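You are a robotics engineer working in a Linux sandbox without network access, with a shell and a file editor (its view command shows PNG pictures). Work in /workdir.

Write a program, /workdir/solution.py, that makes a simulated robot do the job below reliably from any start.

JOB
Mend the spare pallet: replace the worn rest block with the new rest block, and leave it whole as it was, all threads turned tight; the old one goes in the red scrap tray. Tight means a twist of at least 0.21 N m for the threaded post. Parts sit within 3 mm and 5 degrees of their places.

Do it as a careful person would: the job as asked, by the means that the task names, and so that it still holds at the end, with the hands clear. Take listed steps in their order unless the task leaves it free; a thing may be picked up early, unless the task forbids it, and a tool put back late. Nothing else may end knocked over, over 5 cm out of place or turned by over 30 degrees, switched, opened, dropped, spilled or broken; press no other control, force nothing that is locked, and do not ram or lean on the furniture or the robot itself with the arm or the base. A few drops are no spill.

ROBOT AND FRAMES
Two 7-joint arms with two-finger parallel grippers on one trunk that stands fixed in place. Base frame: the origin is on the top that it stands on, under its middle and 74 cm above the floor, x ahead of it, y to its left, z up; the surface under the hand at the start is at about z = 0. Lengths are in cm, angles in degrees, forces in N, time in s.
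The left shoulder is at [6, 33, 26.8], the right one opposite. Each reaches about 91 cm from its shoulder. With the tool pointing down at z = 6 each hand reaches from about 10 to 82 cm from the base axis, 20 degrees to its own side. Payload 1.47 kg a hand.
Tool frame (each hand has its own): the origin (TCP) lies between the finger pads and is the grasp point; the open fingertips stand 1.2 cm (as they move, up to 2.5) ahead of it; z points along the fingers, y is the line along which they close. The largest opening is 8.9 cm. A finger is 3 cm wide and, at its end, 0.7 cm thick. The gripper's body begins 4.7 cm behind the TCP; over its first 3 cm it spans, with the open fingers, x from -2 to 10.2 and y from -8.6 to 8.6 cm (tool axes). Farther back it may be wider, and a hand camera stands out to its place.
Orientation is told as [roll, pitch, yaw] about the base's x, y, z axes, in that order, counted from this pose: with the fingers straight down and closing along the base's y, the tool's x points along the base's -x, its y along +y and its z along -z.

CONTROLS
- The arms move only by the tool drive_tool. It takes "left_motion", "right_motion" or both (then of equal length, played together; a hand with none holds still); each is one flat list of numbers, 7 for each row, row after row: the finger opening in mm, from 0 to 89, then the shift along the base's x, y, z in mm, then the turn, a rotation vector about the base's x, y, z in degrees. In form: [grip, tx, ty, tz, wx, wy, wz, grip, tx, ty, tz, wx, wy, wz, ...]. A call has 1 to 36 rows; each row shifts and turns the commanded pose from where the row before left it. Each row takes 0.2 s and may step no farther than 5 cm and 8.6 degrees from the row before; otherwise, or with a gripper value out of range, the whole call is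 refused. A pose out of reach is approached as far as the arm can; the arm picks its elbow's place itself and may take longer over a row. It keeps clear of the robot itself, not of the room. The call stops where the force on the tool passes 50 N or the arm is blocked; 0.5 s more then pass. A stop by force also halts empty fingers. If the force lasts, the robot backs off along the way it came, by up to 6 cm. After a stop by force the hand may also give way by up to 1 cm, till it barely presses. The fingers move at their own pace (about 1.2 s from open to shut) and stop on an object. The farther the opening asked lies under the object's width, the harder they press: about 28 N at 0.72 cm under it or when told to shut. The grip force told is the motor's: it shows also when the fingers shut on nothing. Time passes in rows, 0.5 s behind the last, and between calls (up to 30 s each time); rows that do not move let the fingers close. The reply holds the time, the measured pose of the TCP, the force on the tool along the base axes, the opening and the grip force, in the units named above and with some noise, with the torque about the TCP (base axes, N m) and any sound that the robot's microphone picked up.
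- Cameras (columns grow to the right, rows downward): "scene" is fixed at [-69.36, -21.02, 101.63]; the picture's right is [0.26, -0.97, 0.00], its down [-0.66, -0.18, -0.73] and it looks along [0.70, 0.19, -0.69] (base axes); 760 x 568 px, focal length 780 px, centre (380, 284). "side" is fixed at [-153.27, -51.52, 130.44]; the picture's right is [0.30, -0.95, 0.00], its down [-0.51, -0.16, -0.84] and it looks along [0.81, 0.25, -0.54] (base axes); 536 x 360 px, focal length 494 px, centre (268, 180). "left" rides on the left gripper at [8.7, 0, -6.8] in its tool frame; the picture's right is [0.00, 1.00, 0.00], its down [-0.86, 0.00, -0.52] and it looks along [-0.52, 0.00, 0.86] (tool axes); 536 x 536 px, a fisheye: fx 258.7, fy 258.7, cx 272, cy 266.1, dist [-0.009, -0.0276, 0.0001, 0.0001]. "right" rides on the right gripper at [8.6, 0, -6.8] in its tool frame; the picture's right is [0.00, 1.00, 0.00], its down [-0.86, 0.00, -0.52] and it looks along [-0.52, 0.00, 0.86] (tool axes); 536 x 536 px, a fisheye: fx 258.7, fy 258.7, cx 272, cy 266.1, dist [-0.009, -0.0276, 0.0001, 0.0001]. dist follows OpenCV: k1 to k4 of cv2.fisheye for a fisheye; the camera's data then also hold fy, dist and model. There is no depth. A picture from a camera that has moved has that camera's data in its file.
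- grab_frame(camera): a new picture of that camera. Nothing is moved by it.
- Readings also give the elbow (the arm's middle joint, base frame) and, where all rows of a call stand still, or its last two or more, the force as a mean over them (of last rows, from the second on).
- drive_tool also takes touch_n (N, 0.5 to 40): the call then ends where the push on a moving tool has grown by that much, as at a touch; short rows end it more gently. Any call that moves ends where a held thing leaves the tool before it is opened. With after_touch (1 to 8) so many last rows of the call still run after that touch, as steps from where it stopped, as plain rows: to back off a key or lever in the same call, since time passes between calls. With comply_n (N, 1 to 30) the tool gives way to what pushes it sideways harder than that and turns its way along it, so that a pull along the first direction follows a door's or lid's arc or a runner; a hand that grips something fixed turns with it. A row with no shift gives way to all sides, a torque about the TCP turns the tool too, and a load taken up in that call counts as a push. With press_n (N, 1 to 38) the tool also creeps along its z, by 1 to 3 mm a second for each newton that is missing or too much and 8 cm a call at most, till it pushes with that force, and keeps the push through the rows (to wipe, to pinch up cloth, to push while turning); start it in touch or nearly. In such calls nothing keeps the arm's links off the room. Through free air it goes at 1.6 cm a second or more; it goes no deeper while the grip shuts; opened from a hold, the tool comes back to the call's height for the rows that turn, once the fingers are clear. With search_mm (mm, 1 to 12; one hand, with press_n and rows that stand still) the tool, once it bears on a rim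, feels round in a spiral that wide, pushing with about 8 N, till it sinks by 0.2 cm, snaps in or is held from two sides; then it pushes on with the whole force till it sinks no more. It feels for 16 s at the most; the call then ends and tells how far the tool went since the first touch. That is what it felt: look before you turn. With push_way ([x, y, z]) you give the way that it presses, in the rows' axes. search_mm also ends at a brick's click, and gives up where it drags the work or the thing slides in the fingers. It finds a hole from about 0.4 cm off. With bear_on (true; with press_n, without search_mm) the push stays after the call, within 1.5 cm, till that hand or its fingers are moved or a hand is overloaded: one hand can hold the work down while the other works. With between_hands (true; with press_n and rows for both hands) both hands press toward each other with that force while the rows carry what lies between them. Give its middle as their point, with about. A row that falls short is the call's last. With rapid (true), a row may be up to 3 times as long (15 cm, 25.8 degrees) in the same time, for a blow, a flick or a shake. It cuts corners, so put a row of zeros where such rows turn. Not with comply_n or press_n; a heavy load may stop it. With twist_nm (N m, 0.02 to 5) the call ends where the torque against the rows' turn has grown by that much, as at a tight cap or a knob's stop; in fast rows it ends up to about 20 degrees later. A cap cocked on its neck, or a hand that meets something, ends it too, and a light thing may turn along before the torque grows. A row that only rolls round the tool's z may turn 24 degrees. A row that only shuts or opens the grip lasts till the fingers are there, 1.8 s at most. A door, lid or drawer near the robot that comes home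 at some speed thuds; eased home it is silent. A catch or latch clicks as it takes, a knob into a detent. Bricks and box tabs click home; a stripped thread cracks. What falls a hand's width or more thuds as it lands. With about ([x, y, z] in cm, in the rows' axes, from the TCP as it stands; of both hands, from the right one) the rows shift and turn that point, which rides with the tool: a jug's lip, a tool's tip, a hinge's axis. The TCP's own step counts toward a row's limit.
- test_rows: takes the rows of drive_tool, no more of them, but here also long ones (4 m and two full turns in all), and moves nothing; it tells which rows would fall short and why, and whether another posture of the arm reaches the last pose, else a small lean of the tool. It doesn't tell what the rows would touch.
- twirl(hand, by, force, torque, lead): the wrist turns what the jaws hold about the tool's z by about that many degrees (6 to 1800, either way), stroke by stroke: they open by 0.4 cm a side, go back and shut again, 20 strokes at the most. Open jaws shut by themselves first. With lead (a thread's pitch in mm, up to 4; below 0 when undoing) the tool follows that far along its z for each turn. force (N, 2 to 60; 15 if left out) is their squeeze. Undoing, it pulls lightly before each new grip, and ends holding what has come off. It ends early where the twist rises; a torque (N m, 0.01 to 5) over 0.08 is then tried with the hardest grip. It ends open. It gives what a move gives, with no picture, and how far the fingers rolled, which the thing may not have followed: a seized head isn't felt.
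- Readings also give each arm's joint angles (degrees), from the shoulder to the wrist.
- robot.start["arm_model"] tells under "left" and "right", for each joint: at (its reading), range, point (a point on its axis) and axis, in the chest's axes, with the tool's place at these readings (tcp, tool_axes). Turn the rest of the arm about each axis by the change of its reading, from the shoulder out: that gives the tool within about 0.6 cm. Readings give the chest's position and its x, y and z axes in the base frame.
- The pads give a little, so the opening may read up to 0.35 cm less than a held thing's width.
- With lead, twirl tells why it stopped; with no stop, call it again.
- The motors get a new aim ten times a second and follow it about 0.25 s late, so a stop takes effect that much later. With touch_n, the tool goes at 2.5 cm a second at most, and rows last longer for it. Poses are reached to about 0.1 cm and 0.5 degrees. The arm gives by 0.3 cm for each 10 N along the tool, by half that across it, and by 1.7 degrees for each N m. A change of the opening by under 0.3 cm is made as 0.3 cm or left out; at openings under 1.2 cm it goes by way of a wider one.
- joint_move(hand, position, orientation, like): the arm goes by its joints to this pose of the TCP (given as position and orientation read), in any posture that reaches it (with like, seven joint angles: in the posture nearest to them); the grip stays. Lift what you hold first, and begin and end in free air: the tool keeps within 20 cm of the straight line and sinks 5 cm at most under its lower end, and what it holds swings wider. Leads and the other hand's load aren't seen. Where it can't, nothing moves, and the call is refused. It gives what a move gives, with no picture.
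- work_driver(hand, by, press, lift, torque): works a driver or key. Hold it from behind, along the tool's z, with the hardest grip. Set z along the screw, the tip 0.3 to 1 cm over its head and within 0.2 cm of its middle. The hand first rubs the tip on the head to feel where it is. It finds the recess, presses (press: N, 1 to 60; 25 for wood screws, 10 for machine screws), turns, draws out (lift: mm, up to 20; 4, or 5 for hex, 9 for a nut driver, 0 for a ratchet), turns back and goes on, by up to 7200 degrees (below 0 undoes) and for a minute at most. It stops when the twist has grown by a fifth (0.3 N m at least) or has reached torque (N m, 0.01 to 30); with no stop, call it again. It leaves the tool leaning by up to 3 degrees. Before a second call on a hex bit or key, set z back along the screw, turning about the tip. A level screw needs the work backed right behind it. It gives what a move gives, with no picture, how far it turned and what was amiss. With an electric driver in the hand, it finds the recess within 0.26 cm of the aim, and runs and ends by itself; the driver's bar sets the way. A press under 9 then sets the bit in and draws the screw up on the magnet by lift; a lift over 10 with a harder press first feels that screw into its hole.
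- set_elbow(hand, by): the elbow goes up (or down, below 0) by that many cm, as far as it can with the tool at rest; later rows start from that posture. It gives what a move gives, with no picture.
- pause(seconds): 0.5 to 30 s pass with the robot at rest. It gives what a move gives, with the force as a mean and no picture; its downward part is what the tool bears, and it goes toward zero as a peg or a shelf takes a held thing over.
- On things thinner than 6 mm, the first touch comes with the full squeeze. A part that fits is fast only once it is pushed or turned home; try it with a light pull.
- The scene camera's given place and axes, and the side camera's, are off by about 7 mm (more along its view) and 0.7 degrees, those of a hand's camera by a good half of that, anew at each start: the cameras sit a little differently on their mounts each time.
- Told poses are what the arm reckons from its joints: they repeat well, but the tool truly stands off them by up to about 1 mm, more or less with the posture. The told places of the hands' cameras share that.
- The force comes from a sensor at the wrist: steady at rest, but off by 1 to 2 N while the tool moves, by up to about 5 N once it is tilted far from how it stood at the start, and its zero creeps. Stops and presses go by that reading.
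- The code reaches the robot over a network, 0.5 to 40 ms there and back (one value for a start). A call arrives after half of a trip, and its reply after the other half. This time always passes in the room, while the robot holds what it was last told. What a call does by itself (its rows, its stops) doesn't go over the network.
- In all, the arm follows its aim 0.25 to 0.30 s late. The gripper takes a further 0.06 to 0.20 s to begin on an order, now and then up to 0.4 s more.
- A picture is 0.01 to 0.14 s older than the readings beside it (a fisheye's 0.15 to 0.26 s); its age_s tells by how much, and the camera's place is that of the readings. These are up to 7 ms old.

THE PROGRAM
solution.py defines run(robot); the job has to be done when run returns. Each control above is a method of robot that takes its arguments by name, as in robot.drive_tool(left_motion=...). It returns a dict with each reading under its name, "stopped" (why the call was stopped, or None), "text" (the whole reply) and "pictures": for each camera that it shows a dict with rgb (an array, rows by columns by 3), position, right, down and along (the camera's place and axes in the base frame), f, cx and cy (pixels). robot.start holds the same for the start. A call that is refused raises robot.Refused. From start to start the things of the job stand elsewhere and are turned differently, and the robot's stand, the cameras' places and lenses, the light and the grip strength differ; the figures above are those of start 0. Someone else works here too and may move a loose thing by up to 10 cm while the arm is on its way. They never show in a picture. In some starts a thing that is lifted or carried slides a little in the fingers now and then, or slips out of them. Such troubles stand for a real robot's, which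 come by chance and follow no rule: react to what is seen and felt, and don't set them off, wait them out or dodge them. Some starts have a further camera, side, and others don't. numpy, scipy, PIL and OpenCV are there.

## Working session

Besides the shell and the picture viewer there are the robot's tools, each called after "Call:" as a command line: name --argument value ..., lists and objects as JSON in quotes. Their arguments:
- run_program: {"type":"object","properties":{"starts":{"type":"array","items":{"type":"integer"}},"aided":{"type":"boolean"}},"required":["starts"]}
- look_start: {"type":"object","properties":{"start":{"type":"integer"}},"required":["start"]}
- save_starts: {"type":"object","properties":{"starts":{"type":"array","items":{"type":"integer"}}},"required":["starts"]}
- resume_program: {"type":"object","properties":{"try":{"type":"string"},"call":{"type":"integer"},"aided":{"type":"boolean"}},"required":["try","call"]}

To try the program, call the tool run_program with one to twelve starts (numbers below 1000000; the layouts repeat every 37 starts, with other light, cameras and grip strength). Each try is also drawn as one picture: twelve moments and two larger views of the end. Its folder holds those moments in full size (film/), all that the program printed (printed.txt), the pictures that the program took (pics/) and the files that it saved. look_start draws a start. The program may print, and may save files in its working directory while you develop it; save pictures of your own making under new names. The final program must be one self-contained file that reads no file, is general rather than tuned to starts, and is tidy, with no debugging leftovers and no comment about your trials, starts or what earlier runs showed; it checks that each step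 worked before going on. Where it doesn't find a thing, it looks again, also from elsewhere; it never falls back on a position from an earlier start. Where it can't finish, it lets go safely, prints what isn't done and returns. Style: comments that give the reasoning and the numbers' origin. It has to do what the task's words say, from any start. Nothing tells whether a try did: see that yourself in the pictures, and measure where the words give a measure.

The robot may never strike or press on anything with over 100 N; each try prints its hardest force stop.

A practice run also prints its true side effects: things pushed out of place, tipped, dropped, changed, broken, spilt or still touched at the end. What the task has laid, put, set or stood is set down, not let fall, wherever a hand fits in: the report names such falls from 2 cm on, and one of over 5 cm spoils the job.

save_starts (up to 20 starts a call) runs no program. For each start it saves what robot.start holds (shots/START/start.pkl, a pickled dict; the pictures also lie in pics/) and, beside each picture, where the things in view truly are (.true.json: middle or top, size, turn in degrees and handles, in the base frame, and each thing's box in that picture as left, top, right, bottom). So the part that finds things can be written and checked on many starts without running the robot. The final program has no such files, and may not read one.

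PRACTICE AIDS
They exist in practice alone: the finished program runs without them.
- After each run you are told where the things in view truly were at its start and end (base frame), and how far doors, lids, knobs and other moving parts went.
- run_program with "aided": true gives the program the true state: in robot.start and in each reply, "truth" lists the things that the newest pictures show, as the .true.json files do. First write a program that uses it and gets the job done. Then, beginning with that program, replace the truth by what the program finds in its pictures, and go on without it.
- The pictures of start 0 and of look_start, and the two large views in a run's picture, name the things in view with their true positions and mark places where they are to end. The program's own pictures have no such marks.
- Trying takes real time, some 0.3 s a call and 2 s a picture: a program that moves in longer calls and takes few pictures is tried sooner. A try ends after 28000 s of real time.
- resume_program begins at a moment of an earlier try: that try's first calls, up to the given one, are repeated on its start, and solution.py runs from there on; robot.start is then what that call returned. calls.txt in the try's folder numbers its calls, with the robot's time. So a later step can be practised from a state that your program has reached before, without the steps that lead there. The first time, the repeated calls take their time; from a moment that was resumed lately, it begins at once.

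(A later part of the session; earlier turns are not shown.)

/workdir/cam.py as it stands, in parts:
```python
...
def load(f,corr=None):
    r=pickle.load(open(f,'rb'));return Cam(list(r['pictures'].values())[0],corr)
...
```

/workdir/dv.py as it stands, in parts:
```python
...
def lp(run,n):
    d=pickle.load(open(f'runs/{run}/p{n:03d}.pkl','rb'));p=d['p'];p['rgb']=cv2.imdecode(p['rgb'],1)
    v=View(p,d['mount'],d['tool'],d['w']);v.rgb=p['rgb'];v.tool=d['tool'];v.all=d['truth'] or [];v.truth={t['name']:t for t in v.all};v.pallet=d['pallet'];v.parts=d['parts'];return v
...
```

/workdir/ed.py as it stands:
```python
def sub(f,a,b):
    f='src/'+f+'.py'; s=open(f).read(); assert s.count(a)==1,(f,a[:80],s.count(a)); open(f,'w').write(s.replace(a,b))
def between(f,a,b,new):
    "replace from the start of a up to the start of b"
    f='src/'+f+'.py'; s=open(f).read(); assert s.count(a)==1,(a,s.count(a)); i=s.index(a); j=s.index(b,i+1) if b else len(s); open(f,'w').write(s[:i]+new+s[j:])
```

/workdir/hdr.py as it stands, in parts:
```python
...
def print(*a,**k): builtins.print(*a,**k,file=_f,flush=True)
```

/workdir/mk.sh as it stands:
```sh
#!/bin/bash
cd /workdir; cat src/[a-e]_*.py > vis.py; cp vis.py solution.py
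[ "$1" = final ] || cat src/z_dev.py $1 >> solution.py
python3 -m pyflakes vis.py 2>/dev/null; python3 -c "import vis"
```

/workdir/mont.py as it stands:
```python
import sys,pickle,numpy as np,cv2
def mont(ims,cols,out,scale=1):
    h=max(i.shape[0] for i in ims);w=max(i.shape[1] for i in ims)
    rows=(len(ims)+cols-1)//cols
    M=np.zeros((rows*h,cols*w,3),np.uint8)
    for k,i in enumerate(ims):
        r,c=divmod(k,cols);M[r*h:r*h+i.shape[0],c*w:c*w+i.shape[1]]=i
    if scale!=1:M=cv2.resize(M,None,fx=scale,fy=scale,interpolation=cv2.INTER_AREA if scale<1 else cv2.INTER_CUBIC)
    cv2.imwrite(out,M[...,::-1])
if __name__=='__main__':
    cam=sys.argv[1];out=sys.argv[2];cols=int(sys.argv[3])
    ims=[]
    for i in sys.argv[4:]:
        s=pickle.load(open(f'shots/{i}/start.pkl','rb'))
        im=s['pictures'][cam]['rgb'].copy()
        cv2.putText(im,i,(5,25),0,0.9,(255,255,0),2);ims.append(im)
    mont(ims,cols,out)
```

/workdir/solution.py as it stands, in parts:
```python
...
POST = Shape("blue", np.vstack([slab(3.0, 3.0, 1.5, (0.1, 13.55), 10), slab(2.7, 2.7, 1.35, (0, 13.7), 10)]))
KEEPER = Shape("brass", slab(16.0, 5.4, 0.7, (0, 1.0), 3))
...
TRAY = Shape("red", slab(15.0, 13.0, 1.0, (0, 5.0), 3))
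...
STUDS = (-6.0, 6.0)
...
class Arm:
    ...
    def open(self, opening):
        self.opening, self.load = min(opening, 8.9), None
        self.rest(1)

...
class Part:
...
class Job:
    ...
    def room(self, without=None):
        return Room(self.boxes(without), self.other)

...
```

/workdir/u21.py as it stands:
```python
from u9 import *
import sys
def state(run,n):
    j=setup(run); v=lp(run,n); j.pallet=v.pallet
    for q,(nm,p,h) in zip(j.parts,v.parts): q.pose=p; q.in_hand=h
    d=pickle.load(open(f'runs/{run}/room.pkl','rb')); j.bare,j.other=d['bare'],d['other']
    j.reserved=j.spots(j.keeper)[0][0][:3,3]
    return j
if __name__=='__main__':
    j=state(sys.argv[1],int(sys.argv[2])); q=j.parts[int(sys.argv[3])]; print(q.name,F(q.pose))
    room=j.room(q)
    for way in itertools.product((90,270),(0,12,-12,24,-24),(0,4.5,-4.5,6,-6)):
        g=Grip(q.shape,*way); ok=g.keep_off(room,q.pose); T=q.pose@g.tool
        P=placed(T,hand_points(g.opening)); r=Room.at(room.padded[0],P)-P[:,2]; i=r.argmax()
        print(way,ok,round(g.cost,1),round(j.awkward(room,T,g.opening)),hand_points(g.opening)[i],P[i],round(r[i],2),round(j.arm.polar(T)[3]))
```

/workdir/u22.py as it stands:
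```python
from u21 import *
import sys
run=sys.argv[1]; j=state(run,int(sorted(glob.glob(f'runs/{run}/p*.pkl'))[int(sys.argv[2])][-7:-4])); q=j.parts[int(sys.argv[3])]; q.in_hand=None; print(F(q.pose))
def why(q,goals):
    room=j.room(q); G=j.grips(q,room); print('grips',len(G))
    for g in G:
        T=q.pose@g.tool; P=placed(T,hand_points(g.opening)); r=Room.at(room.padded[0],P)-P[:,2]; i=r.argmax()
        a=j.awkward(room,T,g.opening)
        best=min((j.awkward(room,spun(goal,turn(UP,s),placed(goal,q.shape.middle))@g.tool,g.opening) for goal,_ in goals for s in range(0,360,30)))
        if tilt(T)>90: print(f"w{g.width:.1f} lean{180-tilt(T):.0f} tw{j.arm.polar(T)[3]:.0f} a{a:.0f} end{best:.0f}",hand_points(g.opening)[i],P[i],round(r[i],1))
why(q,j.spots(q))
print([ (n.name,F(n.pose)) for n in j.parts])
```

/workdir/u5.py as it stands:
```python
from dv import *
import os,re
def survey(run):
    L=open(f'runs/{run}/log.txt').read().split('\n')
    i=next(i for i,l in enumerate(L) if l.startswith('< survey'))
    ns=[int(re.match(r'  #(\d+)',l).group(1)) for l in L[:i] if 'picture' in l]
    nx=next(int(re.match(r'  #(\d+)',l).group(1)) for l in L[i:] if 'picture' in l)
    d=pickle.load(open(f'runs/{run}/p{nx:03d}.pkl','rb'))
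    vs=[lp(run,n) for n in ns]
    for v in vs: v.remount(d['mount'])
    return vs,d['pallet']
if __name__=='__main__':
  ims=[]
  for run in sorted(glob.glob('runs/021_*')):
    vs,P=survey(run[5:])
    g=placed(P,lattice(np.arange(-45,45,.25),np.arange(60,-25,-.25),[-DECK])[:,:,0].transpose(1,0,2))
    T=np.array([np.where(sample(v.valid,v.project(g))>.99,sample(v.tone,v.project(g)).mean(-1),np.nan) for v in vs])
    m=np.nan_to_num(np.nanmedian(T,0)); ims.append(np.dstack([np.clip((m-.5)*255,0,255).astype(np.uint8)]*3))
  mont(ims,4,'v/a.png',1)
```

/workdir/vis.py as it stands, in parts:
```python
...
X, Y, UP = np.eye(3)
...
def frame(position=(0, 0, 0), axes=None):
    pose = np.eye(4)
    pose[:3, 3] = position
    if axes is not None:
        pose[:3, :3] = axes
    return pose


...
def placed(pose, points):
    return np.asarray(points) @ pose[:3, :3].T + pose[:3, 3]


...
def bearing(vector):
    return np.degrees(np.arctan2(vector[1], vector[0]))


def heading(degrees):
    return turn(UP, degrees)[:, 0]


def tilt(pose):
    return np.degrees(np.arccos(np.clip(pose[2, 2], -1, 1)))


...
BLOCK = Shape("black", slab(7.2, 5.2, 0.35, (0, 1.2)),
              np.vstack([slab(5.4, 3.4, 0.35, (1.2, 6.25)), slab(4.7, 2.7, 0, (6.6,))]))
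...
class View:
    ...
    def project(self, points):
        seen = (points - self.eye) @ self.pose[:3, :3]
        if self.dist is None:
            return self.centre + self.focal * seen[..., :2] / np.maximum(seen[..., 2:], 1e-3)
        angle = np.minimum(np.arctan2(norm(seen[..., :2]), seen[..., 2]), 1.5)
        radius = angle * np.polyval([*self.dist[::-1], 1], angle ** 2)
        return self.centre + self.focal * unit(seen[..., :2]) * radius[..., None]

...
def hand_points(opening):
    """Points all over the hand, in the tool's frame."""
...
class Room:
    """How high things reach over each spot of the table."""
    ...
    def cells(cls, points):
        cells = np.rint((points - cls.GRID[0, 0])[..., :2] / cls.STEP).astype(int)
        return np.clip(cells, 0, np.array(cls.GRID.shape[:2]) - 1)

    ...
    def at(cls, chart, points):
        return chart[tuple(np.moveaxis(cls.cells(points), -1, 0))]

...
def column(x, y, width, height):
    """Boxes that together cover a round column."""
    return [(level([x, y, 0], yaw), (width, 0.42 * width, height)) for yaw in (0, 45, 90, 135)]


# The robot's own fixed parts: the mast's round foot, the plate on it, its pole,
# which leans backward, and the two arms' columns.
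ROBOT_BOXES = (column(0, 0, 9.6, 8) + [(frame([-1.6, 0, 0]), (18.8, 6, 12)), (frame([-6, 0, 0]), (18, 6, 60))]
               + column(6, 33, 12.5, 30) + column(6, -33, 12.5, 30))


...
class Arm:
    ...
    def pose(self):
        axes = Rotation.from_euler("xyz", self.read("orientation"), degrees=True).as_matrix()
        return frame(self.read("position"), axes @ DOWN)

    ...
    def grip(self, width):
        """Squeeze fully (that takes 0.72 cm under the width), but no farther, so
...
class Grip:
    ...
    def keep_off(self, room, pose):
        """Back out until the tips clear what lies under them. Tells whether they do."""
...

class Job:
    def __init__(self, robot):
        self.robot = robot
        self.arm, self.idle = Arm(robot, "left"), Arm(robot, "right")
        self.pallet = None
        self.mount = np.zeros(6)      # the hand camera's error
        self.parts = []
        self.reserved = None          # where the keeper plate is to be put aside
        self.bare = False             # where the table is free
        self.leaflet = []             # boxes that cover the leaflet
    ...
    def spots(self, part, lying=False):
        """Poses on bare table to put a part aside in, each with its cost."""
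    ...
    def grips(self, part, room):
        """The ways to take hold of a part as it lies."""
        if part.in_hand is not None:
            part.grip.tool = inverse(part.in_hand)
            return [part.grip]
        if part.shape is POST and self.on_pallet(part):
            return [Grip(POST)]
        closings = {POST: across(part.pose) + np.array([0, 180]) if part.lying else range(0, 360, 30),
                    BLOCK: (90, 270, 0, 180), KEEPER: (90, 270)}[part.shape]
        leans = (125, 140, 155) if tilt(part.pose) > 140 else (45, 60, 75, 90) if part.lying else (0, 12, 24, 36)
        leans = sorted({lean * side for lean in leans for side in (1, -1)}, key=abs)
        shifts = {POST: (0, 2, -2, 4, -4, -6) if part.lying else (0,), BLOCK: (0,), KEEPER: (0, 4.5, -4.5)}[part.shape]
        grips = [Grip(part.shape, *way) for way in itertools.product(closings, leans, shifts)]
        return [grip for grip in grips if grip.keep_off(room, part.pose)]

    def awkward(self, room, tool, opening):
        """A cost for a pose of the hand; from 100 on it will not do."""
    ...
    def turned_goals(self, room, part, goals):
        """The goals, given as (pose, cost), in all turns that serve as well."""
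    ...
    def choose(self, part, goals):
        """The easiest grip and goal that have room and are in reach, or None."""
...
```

```bash
cd /workdir; cat src/a_head.py; cat u9.py dv.py
```

```text
"""Mend the spare pallet: swap its worn rest block for the new one.

The leaflet gives the build: the block sits on two dowels, the keeper plate goes
over the block and two studs, and two posts screw onto the studs. So the arm on
the pallet's side takes off posts and keeper, stands them on bare table, sets the
worn block down in the tray, and builds the pallet up again round the new block.

Everything is found in the pictures, anew before each grip and each fit. Lengths
are in cm, angles in degrees, forces in N; poses are 4 x 4 matrices in the base
frame. The sizes of the parts are measured ones.
"""
import itertools
from contextlib import suppress

import cv2
import numpy as np
from scipy import ndimage
from scipy.optimize import least_squares
from scipy.spatial.transform import Rotation

X, Y, UP = np.eye(3)


class Trouble(Exception):
    """A step did not work; it may be tried again after a fresh look."""


class GiveUp(Exception):
    """The job cannot be finished."""


# ---------------------------------------------------------------- geometry

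def turn(axis, degrees):
    return cv2.Rodrigues(np.radians(np.asarray(axis, float) * degrees))[0]


def frame(position=(0, 0, 0), axes=None):
    pose = np.eye(4)
    pose[:3, 3] = position
    if axes is not None:
        pose[:3, :3] = axes
    return pose


def level(position, yaw):
    return frame(position, turn(UP, yaw))


def nudge(six):
    """The pose for a shift and a rotation vector."""
    return frame(six[:3], turn(six[3:], 1))


def shifted(pose, by):
    return frame(by) @ pose


def spun(pose, rotation, about=None):
    """The pose turned about a point, by default its own origin."""
    about = pose[:3, 3] if about is None else about
    return frame(about, rotation) @ frame(-about) @ pose


def placed(pose, points):
    return np.asarray(points) @ pose[:3, :3].T + pose[:3, 3]


def inverse(pose):
    return frame(-pose[:3, 3] @ pose[:3, :3], pose[:3, :3].T)


def turn_between(first, second):
    return Rotation.from_matrix(second[:3, :3] @ first[:3, :3].T).as_rotvec(degrees=True)


def norm(vectors):
    return np.linalg.norm(vectors, axis=-1)


def unit(vectors):
    return vectors / (norm(vectors)[..., None] + 1e-12)


def wrap(degrees):
    return (degrees + 180) % 360 - 180


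def bearing(vector):
    return np.degrees(np.arctan2(vector[1], vector[0]))


def heading(degrees):
    return turn(UP, degrees)[:, 0]


def tilt(pose):
    return np.degrees(np.arccos(np.clip(pose[2, 2], -1, 1)))


def across(pose):
    """The bearing, in its own frame, of the level line across a thing that lies."""
    return bearing(np.cross(UP, pose[:3, 2]) @ pose[:3, :3])


def gap(first, second):
    """The level distance between two poses."""
    return norm(first[:2, 3] - second[:2, 3])


def lattice(xs, ys, zs):
    return np.stack(np.meshgrid(xs, ys, zs, indexing="ij"), -1)


def square(centre, reach, step, heights):
    offsets = np.arange(-reach, reach + step / 2, step)
    return lattice(centre[0] + offsets, centre[1] + offsets, heights)


def slab(length, width, corner, heights, facets=1):
    """Vertices of an upright prism whose corners are cut off in so many facets."""
    angles = np.radians(np.linspace(0, 90, facets + 1))
    quarter = [length / 2 - corner, width / 2 - corner] + corner * np.c_[np.cos(angles), np.sin(angles)]
    return np.array([(x * sx, y * sy, z) for x, y in quarter
                     for sx in (1, -1) for sy in (1, -1) for z in heights])


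# ---------------------------------------------------------------- the things

class Shape:
    """A thing as convex pieces of one colour. Its origin is the middle of its
    underside, its x runs along its length; all are alike after half a turn."""

    def __init__(self, colour, *pieces):
        self.colour, self.pieces = colour, pieces
        self.vertices = np.vstack(pieces)
        self.size = np.ptp(self.vertices, axis=0)
        self.middle = UP * self.size[2] / 2
        self.core = np.vstack([
            piece.mean(0) + lattice(*[(-0.3, 0, 0.3)] * 3).reshape(-1, 3) * np.ptp(piece, axis=0)
            for piece in pieces])


POST = Shape("blue", np.vstack([slab(3.0, 3.0, 1.5, (0.1, 13.55), 10), slab(2.7, 2.7, 1.35, (0, 13.7), 10)]))
KEEPER = Shape("brass", slab(16.0, 5.4, 0.7, (0, 1.0), 3))
BLOCK = Shape("black", slab(7.2, 5.2, 0.35, (0, 1.2)),
              np.vstack([slab(5.4, 3.4, 0.35, (1.2, 6.25)), slab(4.7, 2.7, 0, (6.6,))]))
TRAY = Shape("red", slab(15.0, 13.0, 1.0, (0, 5.0), 3))
FLOOR = 0.4               # the height of the tray's floor

# The pallet's frame is the block's seat on the deck, with x through both studs
# and y toward the brass bar. The four black holes in the deck's corners show
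# where it is even when it is stripped.
DECK = 2.4
PALLET_MIDDLE = np.array([0, 5.25, 0])
HOLES = PALLET_MIDDLE + np.array([(x, y, 0) for x in (-13.2, 13.2) for y in (-7.45, 7.45)])
HOLE_RADIUS = 0.5
STUDS = (-6.0, 6.0)
BAR, BAR_SIZE = np.array([0, 10.5, 0]), (17, 4, 1.4)
RESTS = np.array([0, DECK])       # what things stand on
from u5 import *
from u7 import job
class R:
    def __init__(s,side,tool):
        e=Rotation.from_matrix(tool[:3,:3]@DOWN).as_euler('xyz',degrees=True)
        s.start={f'{h}_{k}':v for h in('left','right') for k,v in dict(position=tool[:3,3] if h==side else [29,33 if h=='left' else -33,36],orientation=e,gripper_width=8.9).items()}
    def test_rows(s,**k): return {'text':'ok'}
def setup(run):
    vs,P=survey(run); ns=sorted(glob.glob(f'runs/{run}/p[0-9]*.pkl')); v=lp(run,int(ns[len(vs)][-7:-4])); j=job(v)
    side='left' if P[1,3]>0 else 'right'; r=R(side,vs[-1].tool); j.arm=Arm(r,side); j.idle=Arm(r,'left' if side=='right' else 'right')
    j.posts=j.parts[:2]; j.keeper,j.worn,j.tray,j.new=j.parts[2:]
    j.bare,j.leaflet=bare_table(vs,P),find_leaflet(vs,P)
    known = ndimage.distance_transform_edt(Room(j.boxes()).heights == 0) * Room.STEP
    j.other = 3.0 * ~j.bare * (known > 1.5)
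    return j
if __name__=='__main__':
  ims=[];seen=set()
  for run in sorted(glob.glob('runs/02[01]_*')+glob.glob('runs/01[6-9]_*'))[::-1]:
    s=int(run.split('start')[1])
    if s in seen: continue
    try: j=setup(run[5:])
    except Exception as e: continue
    seen.add(s); out=f'{s}'
    j.reserved=j.spots(j.keeper)[0][0][:3,3]
    for q in j.posts+[j.keeper]:
        sp=j.spots(q); g,goal=j.choose(q,sp); q.pose=goal; out+=f" {(inverse(j.pallet)@goal)[:2,3].round()} c{sp[0][1]:.0f} l{180-tilt(g.tool):.0f} z{g.tool[2,3]:.2f} t{j.room(q).tightness(placed(goal@g.tool,hand_points(g.opening)))}"
    j.worn.pose=j.tray.pose@frame(UP*.4)
    g,goal=j.choose(j.new,[(j.pallet,0)]); out+=f" new l{180-tilt(g.tool):.0f} z{g.tool[2,3]:.2f} w{g.width:.1f} t{j.room(j.new).tightness(placed(j.new.pose@g.tool,hand_points(g.opening)))} tw{j.arm.polar(j.new.pose@g.tool)[3]:.0f}"
    print(out)
    H=j.room().heights; im=np.dstack([np.clip(H*25,0,255),np.clip(H*9,0,255),j.bare*90]).astype(np.uint8)[::-1,::-1]; ims.append(im.copy()); cv2.putText(ims[-1],str(s),(3,20),0,.7,(255,255,255),2)
  mont(ims,5,'v/a.png',1)
from vis import *
import pickle,glob,time
from mont import mont
np.set_printoptions(suppress=True,linewidth=200,precision=2)
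def toolpose(r,h): return frame(r[h+'_position'],Rotation.from_euler('xyz',r[h+'_orientation'],degrees=True).as_matrix()@np.diag([-1,1,-1.]))
def ld(f,mount=np.zeros(6)):
    r=pickle.load(open(f,'rb'));(h,p),=r['pictures'].items()
    v=View(p,mount,toolpose(r['reading'],h),r['reading'][h+'_gripper_width']) if h in('left','right') else View(p)
    v.rgb=p['rgb'];v.truth={t['name']:t for t in r.get('truth',[])};v.all=r.get('truth',[]);v.tool=toolpose(r['reading'],h) if h in('left','right') else None
    return v
def draw(v,items,s=1):
    im=cv2.resize(v.rgb,None,fx=s,fy=s,interpolation=cv2.INTER_CUBIC).copy()
    e=cv2.morphologyEx(cv2.resize(v.valid,None,fx=s,fy=s,interpolation=cv2.INTER_NEAREST),cv2.MORPH_GRADIENT,np.ones((2,2)));im[e>0]=(255,0,255)
    for sh,T in items:
        if T is None: continue
        for p in outline(sh,T,v)[1]: cv2.circle(im,tuple(int(round(x)) for x in (p+.5)*s-.5),1,(0,255,0),-1)
    return im
def lp(run,n):
    d=pickle.load(open(f'runs/{run}/p{n:03d}.pkl','rb'));p=d['p'];p['rgb']=cv2.imdecode(p['rgb'],1)
    v=View(p,d['mount'],d['tool'],d['w']);v.rgb=p['rgb'];v.tool=d['tool'];v.all=d['truth'] or [];v.truth={t['name']:t for t in v.all};v.pallet=d['pallet'];v.parts=d['parts'];return v
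def F(T): return None if T is None else f"{T[:3,3]}y{bearing(T[:3,0]):.1f}t{tilt(T):.1f}"
```

```bash
cd /workdir; cat > u25.py <<'EOF'
from dv import *
ims=[]
for n in (171,174,177,193,196):
    v=lp('038_start127',n); im=cv2.resize(v.rgb,None,fx=2,fy=2,interpolation=cv2.INTER_CUBIC).copy()
    a=np.radians(np.arange(0,360,4))
    for z,r,c in ((0,6.25,(255,0,0)),(1.2,6.25,(255,0,0)),(2,5,(0,160,0)),(6,5,(0,160,0)),(10,5,(0,160,0)),(14,5,(0,160,0)),(18,5,(0,0,255)),(22,5,(0,0,255))):
        for p in v.project(np.c_[6+r*np.cos(a),-33+r*np.sin(a),z+0*a]):
            if np.isfinite(p).all(): cv2.circle(im,tuple(int(round(x)) for x in (p+.5)*2-.5),1,c,-1)
    ims.append(im)
mont(ims[:2]+ims[3:],2,'v/a.png',0.8)
EOF
python3 u25.py
```

```text
(no output)
```

View /workdir/v/a.png

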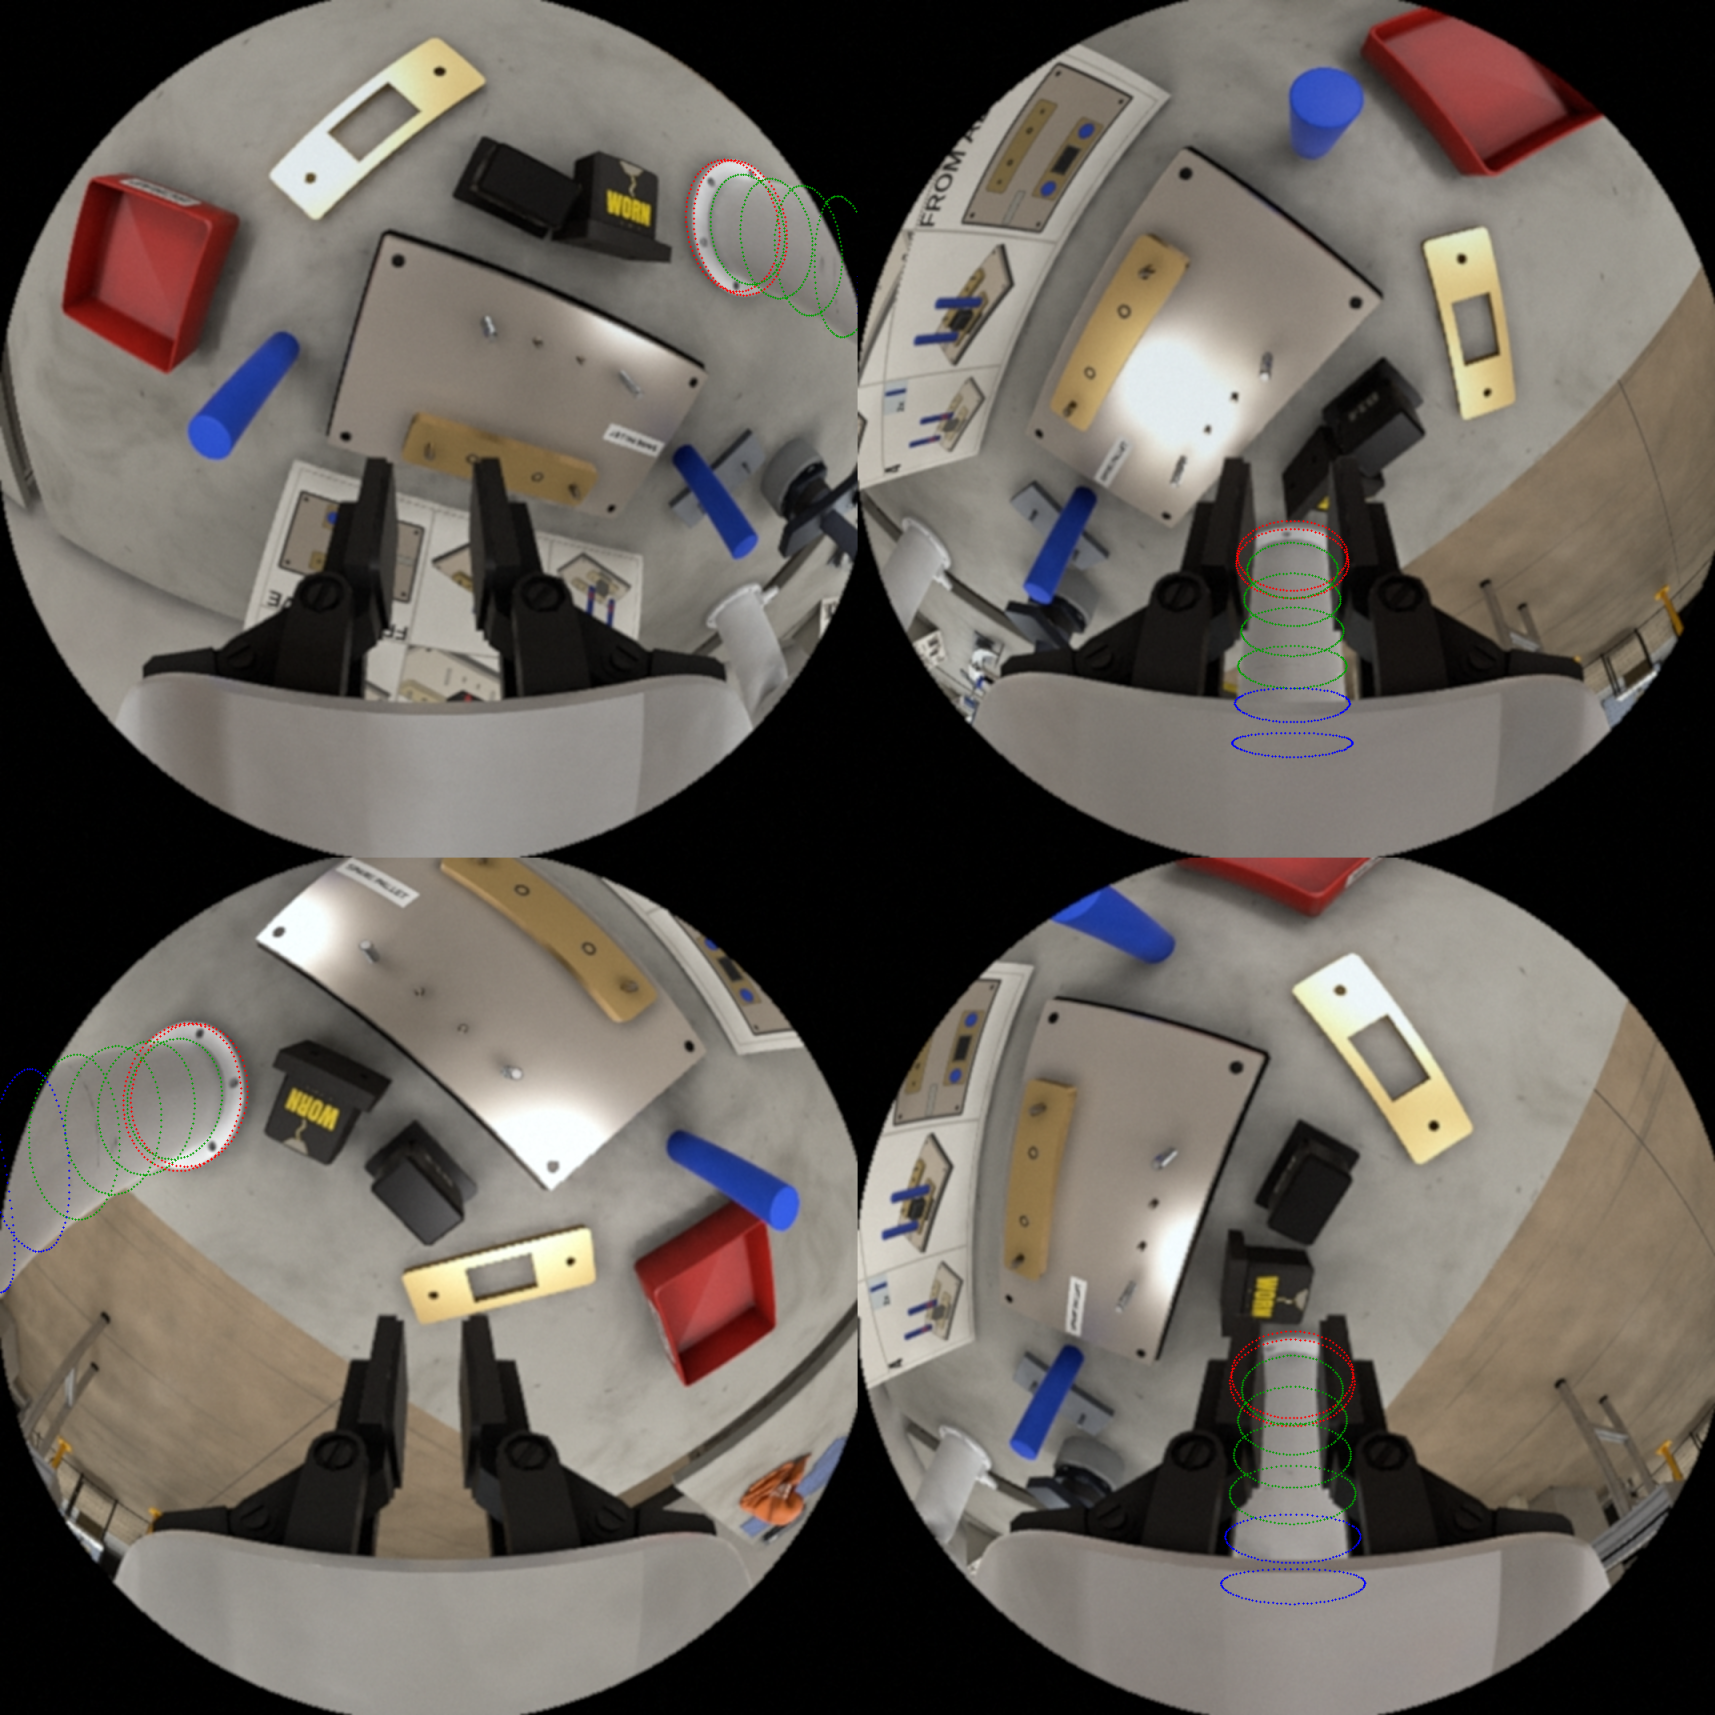

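```bash
cd /workdir; cat > e1.py <<'EOF'
from ed import *
sub('c_room', '''# which leans backward, and the two arms' columns.
ROBOT_BOXES = (column(0, 0, 9.6, 8) + [(frame([-1.6, 0, 0]), (18.8, 6, 12)), (frame([-6, 0, 0]), (18, 6, 60))]
               + column(6, 33, 12.5, 30) + column(6, -33, 12.5, 30))
''', '''# which leans backward, and the two arms' columns with their flanges.
ROBOT_BOXES = (column(0, 0, 9.6, 8) + [(frame([-1.6, 0, 0]), (18.8, 6, 12)), (frame([-6, 0, 0]), (18, 6, 60))]
               + [box for y in (33, -33) for box in column(6, y, 10.5, 30) + column(6, y, 12.5, 1.5)])
''')
sub('e_job', '''class Job:
''', '''class EndGrip(Grip):
    """A lying block held between its top and its underside, from the given bearing in
    its frame. It cannot be stood up so, but the hand spans the other way."""

    def __init__(self, way, side):
        self.width, self.opening, self.slack, self.cost = BLOCK.size[2], BLOCK.size[2] + 1.4, 1.5, 5
        self.tool = frame(BLOCK.middle, np.c_[np.cross(UP * side, heading(way)), UP * side, heading(way)])


class Job:
''')
sub('e_job', '''        return [grip for grip in grips if grip.keep_off(room, part.pose)]
''', '''        if part.shape is BLOCK and 70 < tilt(part.pose) < 110:
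            down = bearing(-part.pose[2, :2])
            grips += [EndGrip(down + lean, side) for lean in (0, 15, -15, 30, -30) for side in (1, -1)]
        return [grip for grip in grips if grip.keep_off(room, part.pose)]
''')
EOF
python3 e1.py; ./mk.sh; python3 u22.py 038_start127 -1 3; cat > u26.py <<'EOF'
from u21 import *
j=state('038_start127',177); q=j.parts[3]; q.in_hand=None
v=lp('038_start127',193); q.pose=v.parts[3][1]; print(F(q.pose))
for goals in (j.spots(q), j.spots(q,True)):
    c=j.choose(q,goals); print(c and (type(c[0]).__name__, c[0].width, F(q.pose@c[0].tool), F(c[1])))
EOF
python3 u26.py; grep -n "^165\|^166\|^167\|^ *16[5-7]" runs/038_start127/calls.txt | cut -c1-150
```

```text
[ 20.15 -33.04   3.06]y-31.1t101.8
grips 26
w5.4 lean57 tw79 a111 end9 [-0.6 -6.4 -2. ] [ 11.11 -35.62   3.17] 26.8
w5.4 lean42 tw77 a111 end110 [-0.6 -6.4 -2. ] [ 11.47 -35.     3.85] 26.2
w5.4 lean27 tw74 a111 end113 [-1.8 -6.4 -2. ] [ 11.39 -35.14   3.73] 26.3
w5.4 lean12 tw72 a110 end117 [-2.  -6.5 -4.7] [ 11.31 -34.97   6.77] 23.2
w5.4 lean57 tw-101 a111 end8 [ 0.6  6.4 -2. ] [ 11.11 -35.62   3.17] 26.8
w5.4 lean42 tw-103 a112 end11 [ 0.6  6.4 -2. ] [ 11.47 -35.     3.85] 26.2
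w5.4 lean27 tw-106 a112 end16 [ 1.8  6.4 -2. ] [ 11.39 -35.14   3.73] 26.3
w5.4 lean12 tw-108 a111 end118 [ 2.8  6.5 -4.7] [ 10.9  -35.64   6.61] 23.4
w6.6 lean12 tw-18 a11 end117 [-1.5   4.8   1.54] [ 14.88 -38.92   0.56] -0.6
w6.6 lean12 tw162 a220 end117 [ 6.56 -1.8  -5.  ] [ 11.36 -34.96   7.57] 22.4
w6.6 lean19 tw-19 a218 end117 [-4.5   2.75 -8.  ] [ 10.57 -36.02   9.22] 20.8
w6.6 lean19 tw161 a329 end117 [10.4 -1.8 -5. ] [  7.29 -31.92   5.09] 24.9
w6.6 lean19 tw-15 a102 end117 [ 9.12  1.8  -5.  ] [ 26.12 -43.26   5.41] 1.2
w6.6 lean19 tw165 a215 end117 [ 9.12 -1.8  -5.  ] [ 10.5  -35.05  10.03] 20.0
w6.6 lean32 tw-21 a226 end117 [-4.5  5.5 -8. ] [  7.75 -37.06   6.98] 23.0
w6.6 lean32 tw159 a237 end117 [10.4 -1.8 -5. ] [  7.1  -31.12   2.31] 27.7
w6.6 lean32 tw-13 a104 end117 [ 9.12  1.8  -5.  ] [ 26.99 -43.17   2.93] 3.7
w6.6 lean32 tw167 a125 end117 [-1.5  -4.8   1.54] [ 17.21 -40.3    0.5 ] -0.5
[('post', '[ 16.97 -11.5    0.  ]y-120.1t0.0'), ('post', '[ 46.83 -38.45   0.  ]y-179.9t0.0'), ('keeper plate', '[ 31.83 -50.49   0.  ]y15.2t0.0'), ('worn block', '[ 20.15 -33.04   3.06]y-31.1t101.8'), ('scrap tray', '[ 53.28 -52.02   0.  ]y124.0t0.0'), ('new block', '[ 25.09 -41.21   0.  ]y127.2t0.0')]
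[ 20.91 -35.37   3.43]y-33.6t102.0
None
('EndGrip', np.float64(6.6), '[ 19.18 -38.17   3.06]y-31.6t168.0', '[ -3.81 -13.46   3.26]y-91.7t100.0')
165:165 282.8 s drive_tool
166:166 283.5 s drive_tool
167:167 286.5 s drive_tool
```

```bash
cd /workdir; cat x_probe.py | head -60; cat x_drop.py; cat mkd.sh; ls -t x_* probe*.py pA.py; cat pl.sh
```

```text
def _probe(self, torques):
    r = self.robot.r.grab_frame(camera=self.arm.side); self.robot.n += 1
    LOG('PROBE', f'{torques[-1]:.2f}', [(t['yaw'], t['foot_top_z'][0]) for t in r['truth'] if t['name'] in ('threaded post', 'keeper plate')])
Job.probe = _probe

_P=dict(zip(('take post','take the keeper','put the worn','put the new','put the keeper','screw post'),PROB))
def _travel(self, goal, part=None):
    if not hasattr(self,'_rng'):
        self._rng=np.random.default_rng(int(abs(self.robot.start['left_position'][0]*1000+self.new.pose[0,3]*100))+SEED); self._seen=set()
    key=next((k for k in _P if self.step.startswith(k)),None) if part else None
    if key is None or self.step in self._seen: return _travel0(self,goal,part)
    self._seen.add(self.step)
    if self._rng.random()>_P[key]: return _travel0(self,goal,part)
    share=self._rng.uniform(0.1,0.9); route=self.find_route(goal,part)
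    if not route: return _travel0(self,goal,part)
    a=self.arm; o,l=a.opening,a.load; rows0=a.rows
    def rows(poses):
        r=rows0(poses)
        if norm((poses[-1]-end)[:3,3])<1e-6:
            for i in range(max(len(poses)-4,0),len(poses)): r[7*i]=(l+0.35)*10
        return r
    route=route[:max(int(len(route)*share),2)]; end=route[-1]
    a.load=None; a.rows=rows
    try: a.follow(route,1.6)
    finally: del a.rows
    LOG('DROP',key,round(share,2),_fmt(a.pose@part.in_hand))
    a.rest(2); a.load=l
    if not a.holds(): raise Trouble('it slipped out of the fingers')
    _travel0(self,goal,part)
_travel0=Job.travel; Job.travel=_travel
#!/bin/bash
(echo "SEED=$1; PROB=$2"; cat x_drop.py) > x_tmp.py; ./mk.sh x_tmp.py
x_tmp.py
x_head.py
x_drop.py
x_probe.py
pA.py
probe.py
probe_dis.py
#!/bin/bash
# compact view of the newest run's log
d=${1:-$(ls -d /workdir/runs/* | tail -1)}
sed 's/, / /g; s/q \[[^]]*\]//; s/; the commanded.*//; s/stopped in row/row/; s/the force on the tool changed by as much as was asked/touch/; s/(left hand)//; s/(right hand)//; s/  */ /g' $d/log.txt
```

```bash
cd /workdir; cat > mkres.py <<'EOF'
# dev: build a solution.py that goes on from a saved state.  usage: mkres.py RUN PICTURE LOSTINDEX FIRSTSTEP
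from u21 import *
import base64, zlib, subprocess
run,n,lost,first=sys.argv[1],int(sys.argv[2]),int(sys.argv[3]),sys.argv[4]
j=state(run,n); v=lp(run,n); d=pickle.load(open(f'runs/{run}/room.pkl','rb'))
data=dict(side=j.arm.side,pallet=j.pallet.tolist(),poses=[q.pose.tolist() for q in j.parts],mount=d['mount'].tolist(),bare=j.bare.tolist(),other=j.other.tolist(),leaflet=[(p.tolist(),s) for p,s in j.leaflet])
blob=base64.b64encode(zlib.compress(pickle.dumps(data))).decode()
open('x_tmp.py','w').write(f'''
import base64, zlib
def _survey(self):
    d=pickle.loads(zlib.decompress(base64.b64decode({blob!r})))
    if self.arm.side!=d['side']: self.arm,self.idle=self.idle,self.arm
    self.pallet,self.mount,self.bare,self.other=[np.array(d[k]) for k in('pallet','mount','bare','other')]
    self.leaflet=[(np.array(p),s) for p,s in d['leaflet']]
    self.posts=[Part("post",POST,None,a) for a in STUDS]; self.keeper,self.worn=Part("keeper plate",KEEPER,None),Part("worn block",BLOCK,None)
    self.new,self.tray=Part("new block",BLOCK,None),Part("scrap tray",TRAY,None)
    self.parts=self.posts+[self.keeper,self.worn,self.tray,self.new]
    for q,p in zip(self.parts,d['poses']): q.pose=np.array(p)
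    self.parts[{lost}].lost=True
Job.survey=_survey
_att=Job.attempt
def _att2(self,step,*a):
    if step.startswith({first!r}): self._go=True
    if step.startswith('find') or getattr(self,'_go',0): return _att(self,step,*a)
Job.attempt=_att2
''')
subprocess.run(['./mk.sh','x_tmp.py'])
EOF
python3 mkres.py 038_start127 193 3 "put the worn"; grep -n "#19[0-9]\|#20[01]" runs/038_start127/log.txt | cut -c1-100
```

```text
289:  #190 test_rows every row is in reach
290:  #191 t321.4 n11 [26.46, -40.95, 23.82] [0.1, 0.1, -91.1] F [0.35, -0.02, -0.2] T 0.0 w 1.56 0.
291:  #192 ELBOW t322.8 [26.41, -40.94, 23.78] [0.0, 0.2, -91.2] q [-3, -56, -14, 156, -12, 80, -97]
293:  #193 picture
294:  #194 test_rows every row is in reach
295:  #195 t326.7 n16 [26.46, -40.92, 23.83] [0.2, 0.2, 158.8] F [0.22, -0.05, -0.33] T 0.0 w 1.56 0
297:  #196 picture
298:  #197 test_rows every row is in reach
299:  #198 t330.6 n16 [26.41, -40.93, 23.8] [-0.1, 0.4, 48.7] F [0.08, -0.01, -0.38] T 0.0 w 1.56 0.
300:  #199 ELBOW t332.0 [26.41, -40.96, 23.81] [0.0, 0.4, 48.7] q [-34, -55, 10, 156, 8, 79, 101] e 
302:  #200 picture
311:  #201 t334.8 n1 [26.4, -40.96, 23.83] [0.0, 0.4, 48.7] F [0.36, -0.23, -0.28] T 0.0 w 1.56 0.0 
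```

Call:
resume_program --try "038_start127" --call 199 --aided true

```text
start 127: the program ran to its end; ended at 585 s after 159 calls; force stops 0; side effects: none; picture: runs/039_start127/film.png
truly, at the start (base frame, cm): new rest block middle [25.2, -41.3, 3.3], turned 127.0 degrees; keeper plate middle [27.0, -29.6, 4.1], turned -45.0 degrees; threaded post middle [22.8, -25.3, 11.5], turned -45.0 degrees; threaded post middle [31.3, -33.8, 11.5], turned -45.0 degrees; worn rest block middle [27.0, -29.6, 5.7], turned -45.0 degrees; red scrap tray top [53.3, -52.1, 0.4], turned -56.0 degrees; leaflet middle [45.1, -7.0, 13.3], turned -47.0 degrees; scrap tray middle [53.3, -52.1, 2.5], turned -56.0 degrees; spare pallet middle [30.7, -25.8, 3.0], turned -45.0 degrees; post stand middle [12.4, -5.5, 1.5], turned -65.0 degrees
truly, at the end (base frame, cm): new rest block middle [25.3, -41.8, 3.3], turned 130.0 degrees; keeper plate middle [31.8, -50.5, 0.5], turned 15.0 degrees; threaded post middle [17.0, -11.6, 6.9], turned 0.0 degrees; threaded post middle [46.8, -38.5, 6.9], turned -60.0 degrees; worn rest block middle [18.6, -35.6, 2.2], turned -31.0 degrees; red scrap tray top [53.3, -52.1, 0.4], turned -56.0 degrees; spare pallet middle [30.7, -25.8, 3.0], turned -45.0 degrees
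Trouble to put the worn block in the tray: the hand could not get round it.
Trouble to put the worn block in the tray: the hand could not get round it.
Trouble to put the worn block in the tray: the hand could not get round it.
Trouble to put the worn block in the tray: the hand could not get round it.
Trouble to put the worn block in the tray: the hand could not get round it.
Trouble to put the worn block in the tray: the hand could not get round it.
Trouble to put the worn block in the tray: the hand could not get round it.
Not done: put the worn block in the tray, and all after it (the hand could not get round it).
```

```bash
cd /workdir; W=260 ./pl.sh runs/039_start127 | head -70 | cut -c1-300
```

```text
> attempt find the things 
< attempt = None 
> attempt put the worn block in the tray <worn block [ 20.91 -35.37 3.43]y-33.6t102.0 LOST>
> recover <worn block [ 20.91 -35.37 3.43]y-33.6t102.0 LOST>
 #1 test_rows every row is in reach
 #2 t333.3 n3 [26.53 -40.88 23.96] [-0.2 -0.3 48.7] F [0.28 -0.15 -0.2] T 0.0 w 1.56 0.0 e [-11 -20 48] 
drift [ 0.01 0.06 -0.04] [ 0.09 -0.35 -0.14]
 #3 picture
 #4 test_rows every row is in reach
 #5 t337.2 n16 [26.55 -40.93 23.98] [-0.3 -0.1 159.0] F [0.43 -0.14 -0.17] T 0.0 w 1.56 0.0 e [-15 -33 48] 
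drift [ 0.03 0.01 -0.02] [ 0.32 -0.01 0.16]
 #6 picture
 #7 test_rows every row is in reach
 #8 t341.2 n16 [26.56 -40.95 24.02] [0.1 -0.2 -91.0] F [0.2 -0.44 -0.25] T 0.0 w 1.56 0.0 e [-15 -48 42] 
 #9 ELBOW t342.5 [26.57 -40.91 24.02] [0.0 -0.2 -91.0] e [-15.4 -33.1 47.51] None t: 342.5 left_position: [28.96 32.98 35.99] left_orientation: [0.3 -0.1 40.2] left_force: [-0.4,
drift [0.05 0.03 0.02] [-0.2 0. 0.16]
 #10 picture
< fit_pallet = [ 27. -29.42 2.4 ]y-45.0t0.0 
< check_pallet = None pallet [ 26.94 -29.46 2.4 ]y-45.0t0.0 
< search = [ 20.21 -32.85 2.92]y-32.2t100.5 cpu2.3
TRUTH [ 18.49 -35.6 2.32] new [25.3 -41.8 3.3]y130.0t0 keep[31.8 -50.5 0.5]y15.0t0 thre[17.0 -11.6 6.9]y0.0t0 thre[46.8 -38.5 6.9]y-60.0t0 worn[18.5 -35.7 2.2]y-32.0t100
< recover <worn block [ 20.21 -32.85 2.92]y-32.2t100.5> = None cpu2.9
< choose <worn block [ 20.21 -32.85 2.92]y-32.2t100.5> = None 
< choose <worn block [ 20.21 -32.85 2.92]y-32.2t100.5> = None 
> drag <worn block [ 20.21 -32.85 2.92]y-32.2t100.5>
 #11 t346.1 n1 [26.57 -40.9 24.0] [0.1 -0.2 -91.0] F [0.17 -0.21 -0.26] T -0.01 w 1.56 0.2 e [-15 -33 47] 
 #12 test_rows every row is in reach
 #13 test_rows every row is in reach
 #14 t348.8 n10 [18.45 -35.63 12.13] [-0.2 -35.0 -121.8] F [0.61 -1.26 0.0] T -0.12 w 1.56 0.1 e [-12 -30 50] 
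drift [-0.04 -0.03 0.05] [0.09 0.14 0.17]
 #15 t352.0 n16 touch_n=4 [18.5 -35.58 6.85] [-0.1 -35.1 -121.8] F [0.6 -2.0 1.6] T -0.13 w 1.56 0.1 e [-7 -29 53] STOP row 13 : touch; the
 #16 t353.9 n14 press_n=4 push_way=[0 0 -1] [17.23 -36.89 6.57] [-0.2 -35.0 -121.8] F [0.2 -1.5 0.9] T -0.1 w 1.56 0.1 e [-9 -30 53] 
 #17 t356.3 n9 [17.25 -36.9 11.55] [-0.2 -34.9 -121.8] F [0.7 -1.5 0.1] T -0.13 w 1.56 0.1 e [-14 -31 49] 
< drag <worn block [ 20.21 -32.85 2.92]y-32.2t100.5 LOST> = None 
TROUBLE the hand could not get round it
> let_go
 #18 t357.1 n1 [17.25 -36.9 11.55] [-0.2 -35.0 -121.8] F [0.72 -1.46 0.18] T -0.1 w 1.56 0.0 e [-14 -31 49] 
 #19 t360.3 n13 touch_n=15 [19.06 -34.06 16.53] [-0.2 -35.0 -121.8] F [0.5 -1.7 0.3] T -0.11 w 1.56 0.0 e [-13 -31 50] 
 #20 test_rows every row is in reach
< let_go = None 
> recover <worn block [ 20.21 -32.85 2.92]y-32.2t100.5 LOST>
 #21 test_rows every row is in reach
 #22 t362.7 n9 [27.54 -37.57 24.04] [-0.2 0.0 -81.7] F [0.18 -0.01 -0.29] T 0.0 w 1.56 0.0 e [-15 -36 48] 
drift [ 0. -0.08 0.04] [-0.03 0.2 0.07]
 #23 picture
 #24 test_rows every row is in reach
 #25 t366.7 n16 [27.57 -37.53 24.05] [0.0 -0.2 168.3] F [0.17 -0.09 -0.29] T 0.0 w 1.56 0.1 e [-12 -23 48] 
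drift [ 0.03 -0.04 0.05] [0.04 0.2 0.07]
 #26 picture
 #27 test_rows every row is in reach
 #28 t370.6 n16 [27.54 -37.56 24.05] [0.0 0.1 58.1] F [0.11 0.03 -0.31] T 0.0 w 1.56 0.1 e [-5 -11 43] 
 #29 ELBOW t371.9 [27.51 -37.59 24.02] [0.0 0.0 58.1] e [-12.67 -23.12 47.8] None t: 371.9 left_position: [28.96 32.97 35.98] left_orientation: [0.3 0.0 40.2] left_force: [-0.4 
drift [-0.03 -0.1 0.02] [ 0. 0. -0.13]
 #30 picture
< fit_pallet = [ 26.97 -29.41 2.4 ]y-44.9t0.0 
< check_pallet = None pallet [ 26.94 -29.46 2.4 ]y-45.0t0.0 
< search = [ 20.2 -32.87 2.92]y-31.8t100.5 cpu1.8
TRUTH [ 18.49 -35.63 2.32] new [25.3 -41.8 3.3]y130.0t0 keep[31.8 -50.5 0.5]y15.0t0 thre[17.0 -11.6 6.9]y0.0t0 thre[46.8 -38.5 6.9]y-60.0t0 worn[18.5 -35.7 2.2]y-32.0t100
< recover <worn block [ 20.2 -32.87 2.92]y-31.8t100.5> = None cpu2.4
< choose <worn block [ 20.2 -32.87 2.92]y-31.8t100.5> = None 
< choose <worn block [ 20.2 -32.87 2.92]y-31.8t100.5> = None 
> drag <worn block [ 20.2 -32.87 2.92]y-31.8t100.5>
 #31 t375.1 n1 [27.5 -37.59 24.04] [0.0 0.0 58.1] F [0.12 -0.08 -0.18] T 0.01 w 1.56 0.0 e [-13 -23 48] 
 #32 test_rows every row is in reach
 #33 test_rows every row is in reach
 #34 t381.3 n27 [18.42 -35.75 12.18] [0.0 -35.1 -121.7] F [0.6 -1.39 0.31] T -0.13 w 1.56 0.1 e [-8 -41 52] 
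drift [-0.07 -0.12 0.1 ] [-0.09 0.05 -0.03]
 #35 t384.5 n16 touch_n=4 [18.43 -35.75 6.82] [0.0 -35.3 -121.8] F [0.8 -1.2 1.0] T -0.12 w 1.56 0.2 e [-3 -38 55] STOP row 14 : touch; the
 #36 t388.5 n14 press_n=4 push_way=[0 0 -1] [17.27 -36.97 6.55] [-0.2 -35.2 -121.8] F [0.4 -1.4 0.4] T -0.09 w 1.56 0.1 e [5 -59 41] 
 #37 t390.9 n9 [17.23 -36.95 11.55] [0.0 -35.1 -121.8] F [0.8 -1.5 0.1] T -0.13 w 1.56 0.1 e [3 -60 40] 
```

```bash
cd /workdir; cat > u26.py <<'EOF'
from u21 import *
j=state('038_start127',193); q=j.parts[3]; q.in_hand=None
v=lp('039_start127',23); q.pose=v.parts[3][1]; print(F(q.pose))
d=pickle.load(open(f'runs/039_start127/room.pkl','rb')); j.bare,j.other=d['bare'],d['other']
room=j.room(q)
goals=j.spots(q,True)
for g,c in goals: print(F(g),round(c))
tg=j.turned_goals(room,q,goals); print(len(tg))
for g in j.grips(q,room):
    a=j.awkward(room,q.pose@g.tool,g.opening)
    if isinstance(g,EndGrip):
        T=q.pose@g.tool; P=placed(T,hand_points(g.opening)); r=Room.at(room.padded[0],P)-P[:,2]; i=r.argmax()
        print(round(a),round(g.cost,1),F(T),hand_points(g.opening)[i],P[i],round(r[i],1),sorted(round(j.awkward(room,goal@g.tool,g.opening)) for goal,_ in tg)[:5])
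H=j.room().heights; im=np.dstack([np.clip(H*25,0,255),np.clip(H*9,0,255),j.bare*90]).astype(np.uint8)[::-1,::-1].copy()
for g,c in goals:
    i=Room.cells(g[:3,3]); cv2.circle(im,(int(im.shape[1]-1-i[1]),int(im.shape[0]-1-i[0])),2,(255,255,255),-1)
mont([cv2.resize(im,None,fx=3,fy=3)],1,'v/a.png',1)
EOF
python3 u26.py
```

```text
[ 20.21 -32.85   2.92]y-32.2t100.5
[ 14.69 -53.46   2.81]y89.9t100.0 18
[-10.31 -13.46   2.81]y89.9t100.0 18
[-10.31 -17.46   2.81]y89.9t100.0 21
[ -6.31 -11.46   2.81]y89.9t100.0 22
[-10.31  -9.46   2.81]y89.9t100.0 22
0
11 6.3 [ 18.43 -35.7    2.95]y-32.1t169.5 [-1.5   4.8   1.54] [ 14.8  -38.67   0.56] -0.6 []
219 6.3 [ 18.43 -35.7    2.95]y147.9t169.5 [ 7.84 -1.8  -5.  ] [ 10.36 -33.81   7.54] 22.5 []
218 7.0 [ 18.18 -35.61   3.26]y-34.9t161.8 [-4.5   2.75 -8.  ] [ 10.67 -35.51   9.22] 20.8 []
228 7.0 [ 18.18 -35.61   3.26]y145.1t161.8 [10.4 -1.8 -5. ] [  7.43 -31.42   5.04] 25.0 []
102 7.0 [ 18.62 -35.89   3.26]y-29.3t161.8 [10.4  1.8 -5. ] [ 27.08 -43.74   5.04] 1.6 []
214 7.0 [ 18.62 -35.89   3.26]y150.7t161.8 [ 7.84 -1.8  -5.  ] [ 11.69 -35.11   9.68] 20.3 []
226 7.6 [ 17.83 -35.43   3.43]y-38.1t148.4 [-4.5  5.5 -8. ] [  7.82 -36.54   7.03] 23.0 []
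236 7.6 [ 17.83 -35.43   3.43]y141.9t148.4 [10.4 -1.8 -5. ] [  7.22 -30.69   2.24] 27.8 []
104 7.6 [ 18.93 -36.12   3.43]y-26.1t148.4 [ 9.12  1.8  -5.  ] [ 26.83 -43.11   2.87] 3.7 []
125 7.6 [ 18.93 -36.12   3.43]y153.9t148.4 [-1.5  -4.8   1.54] [ 17.08 -40.08   0.5 ] -0.5 []
```

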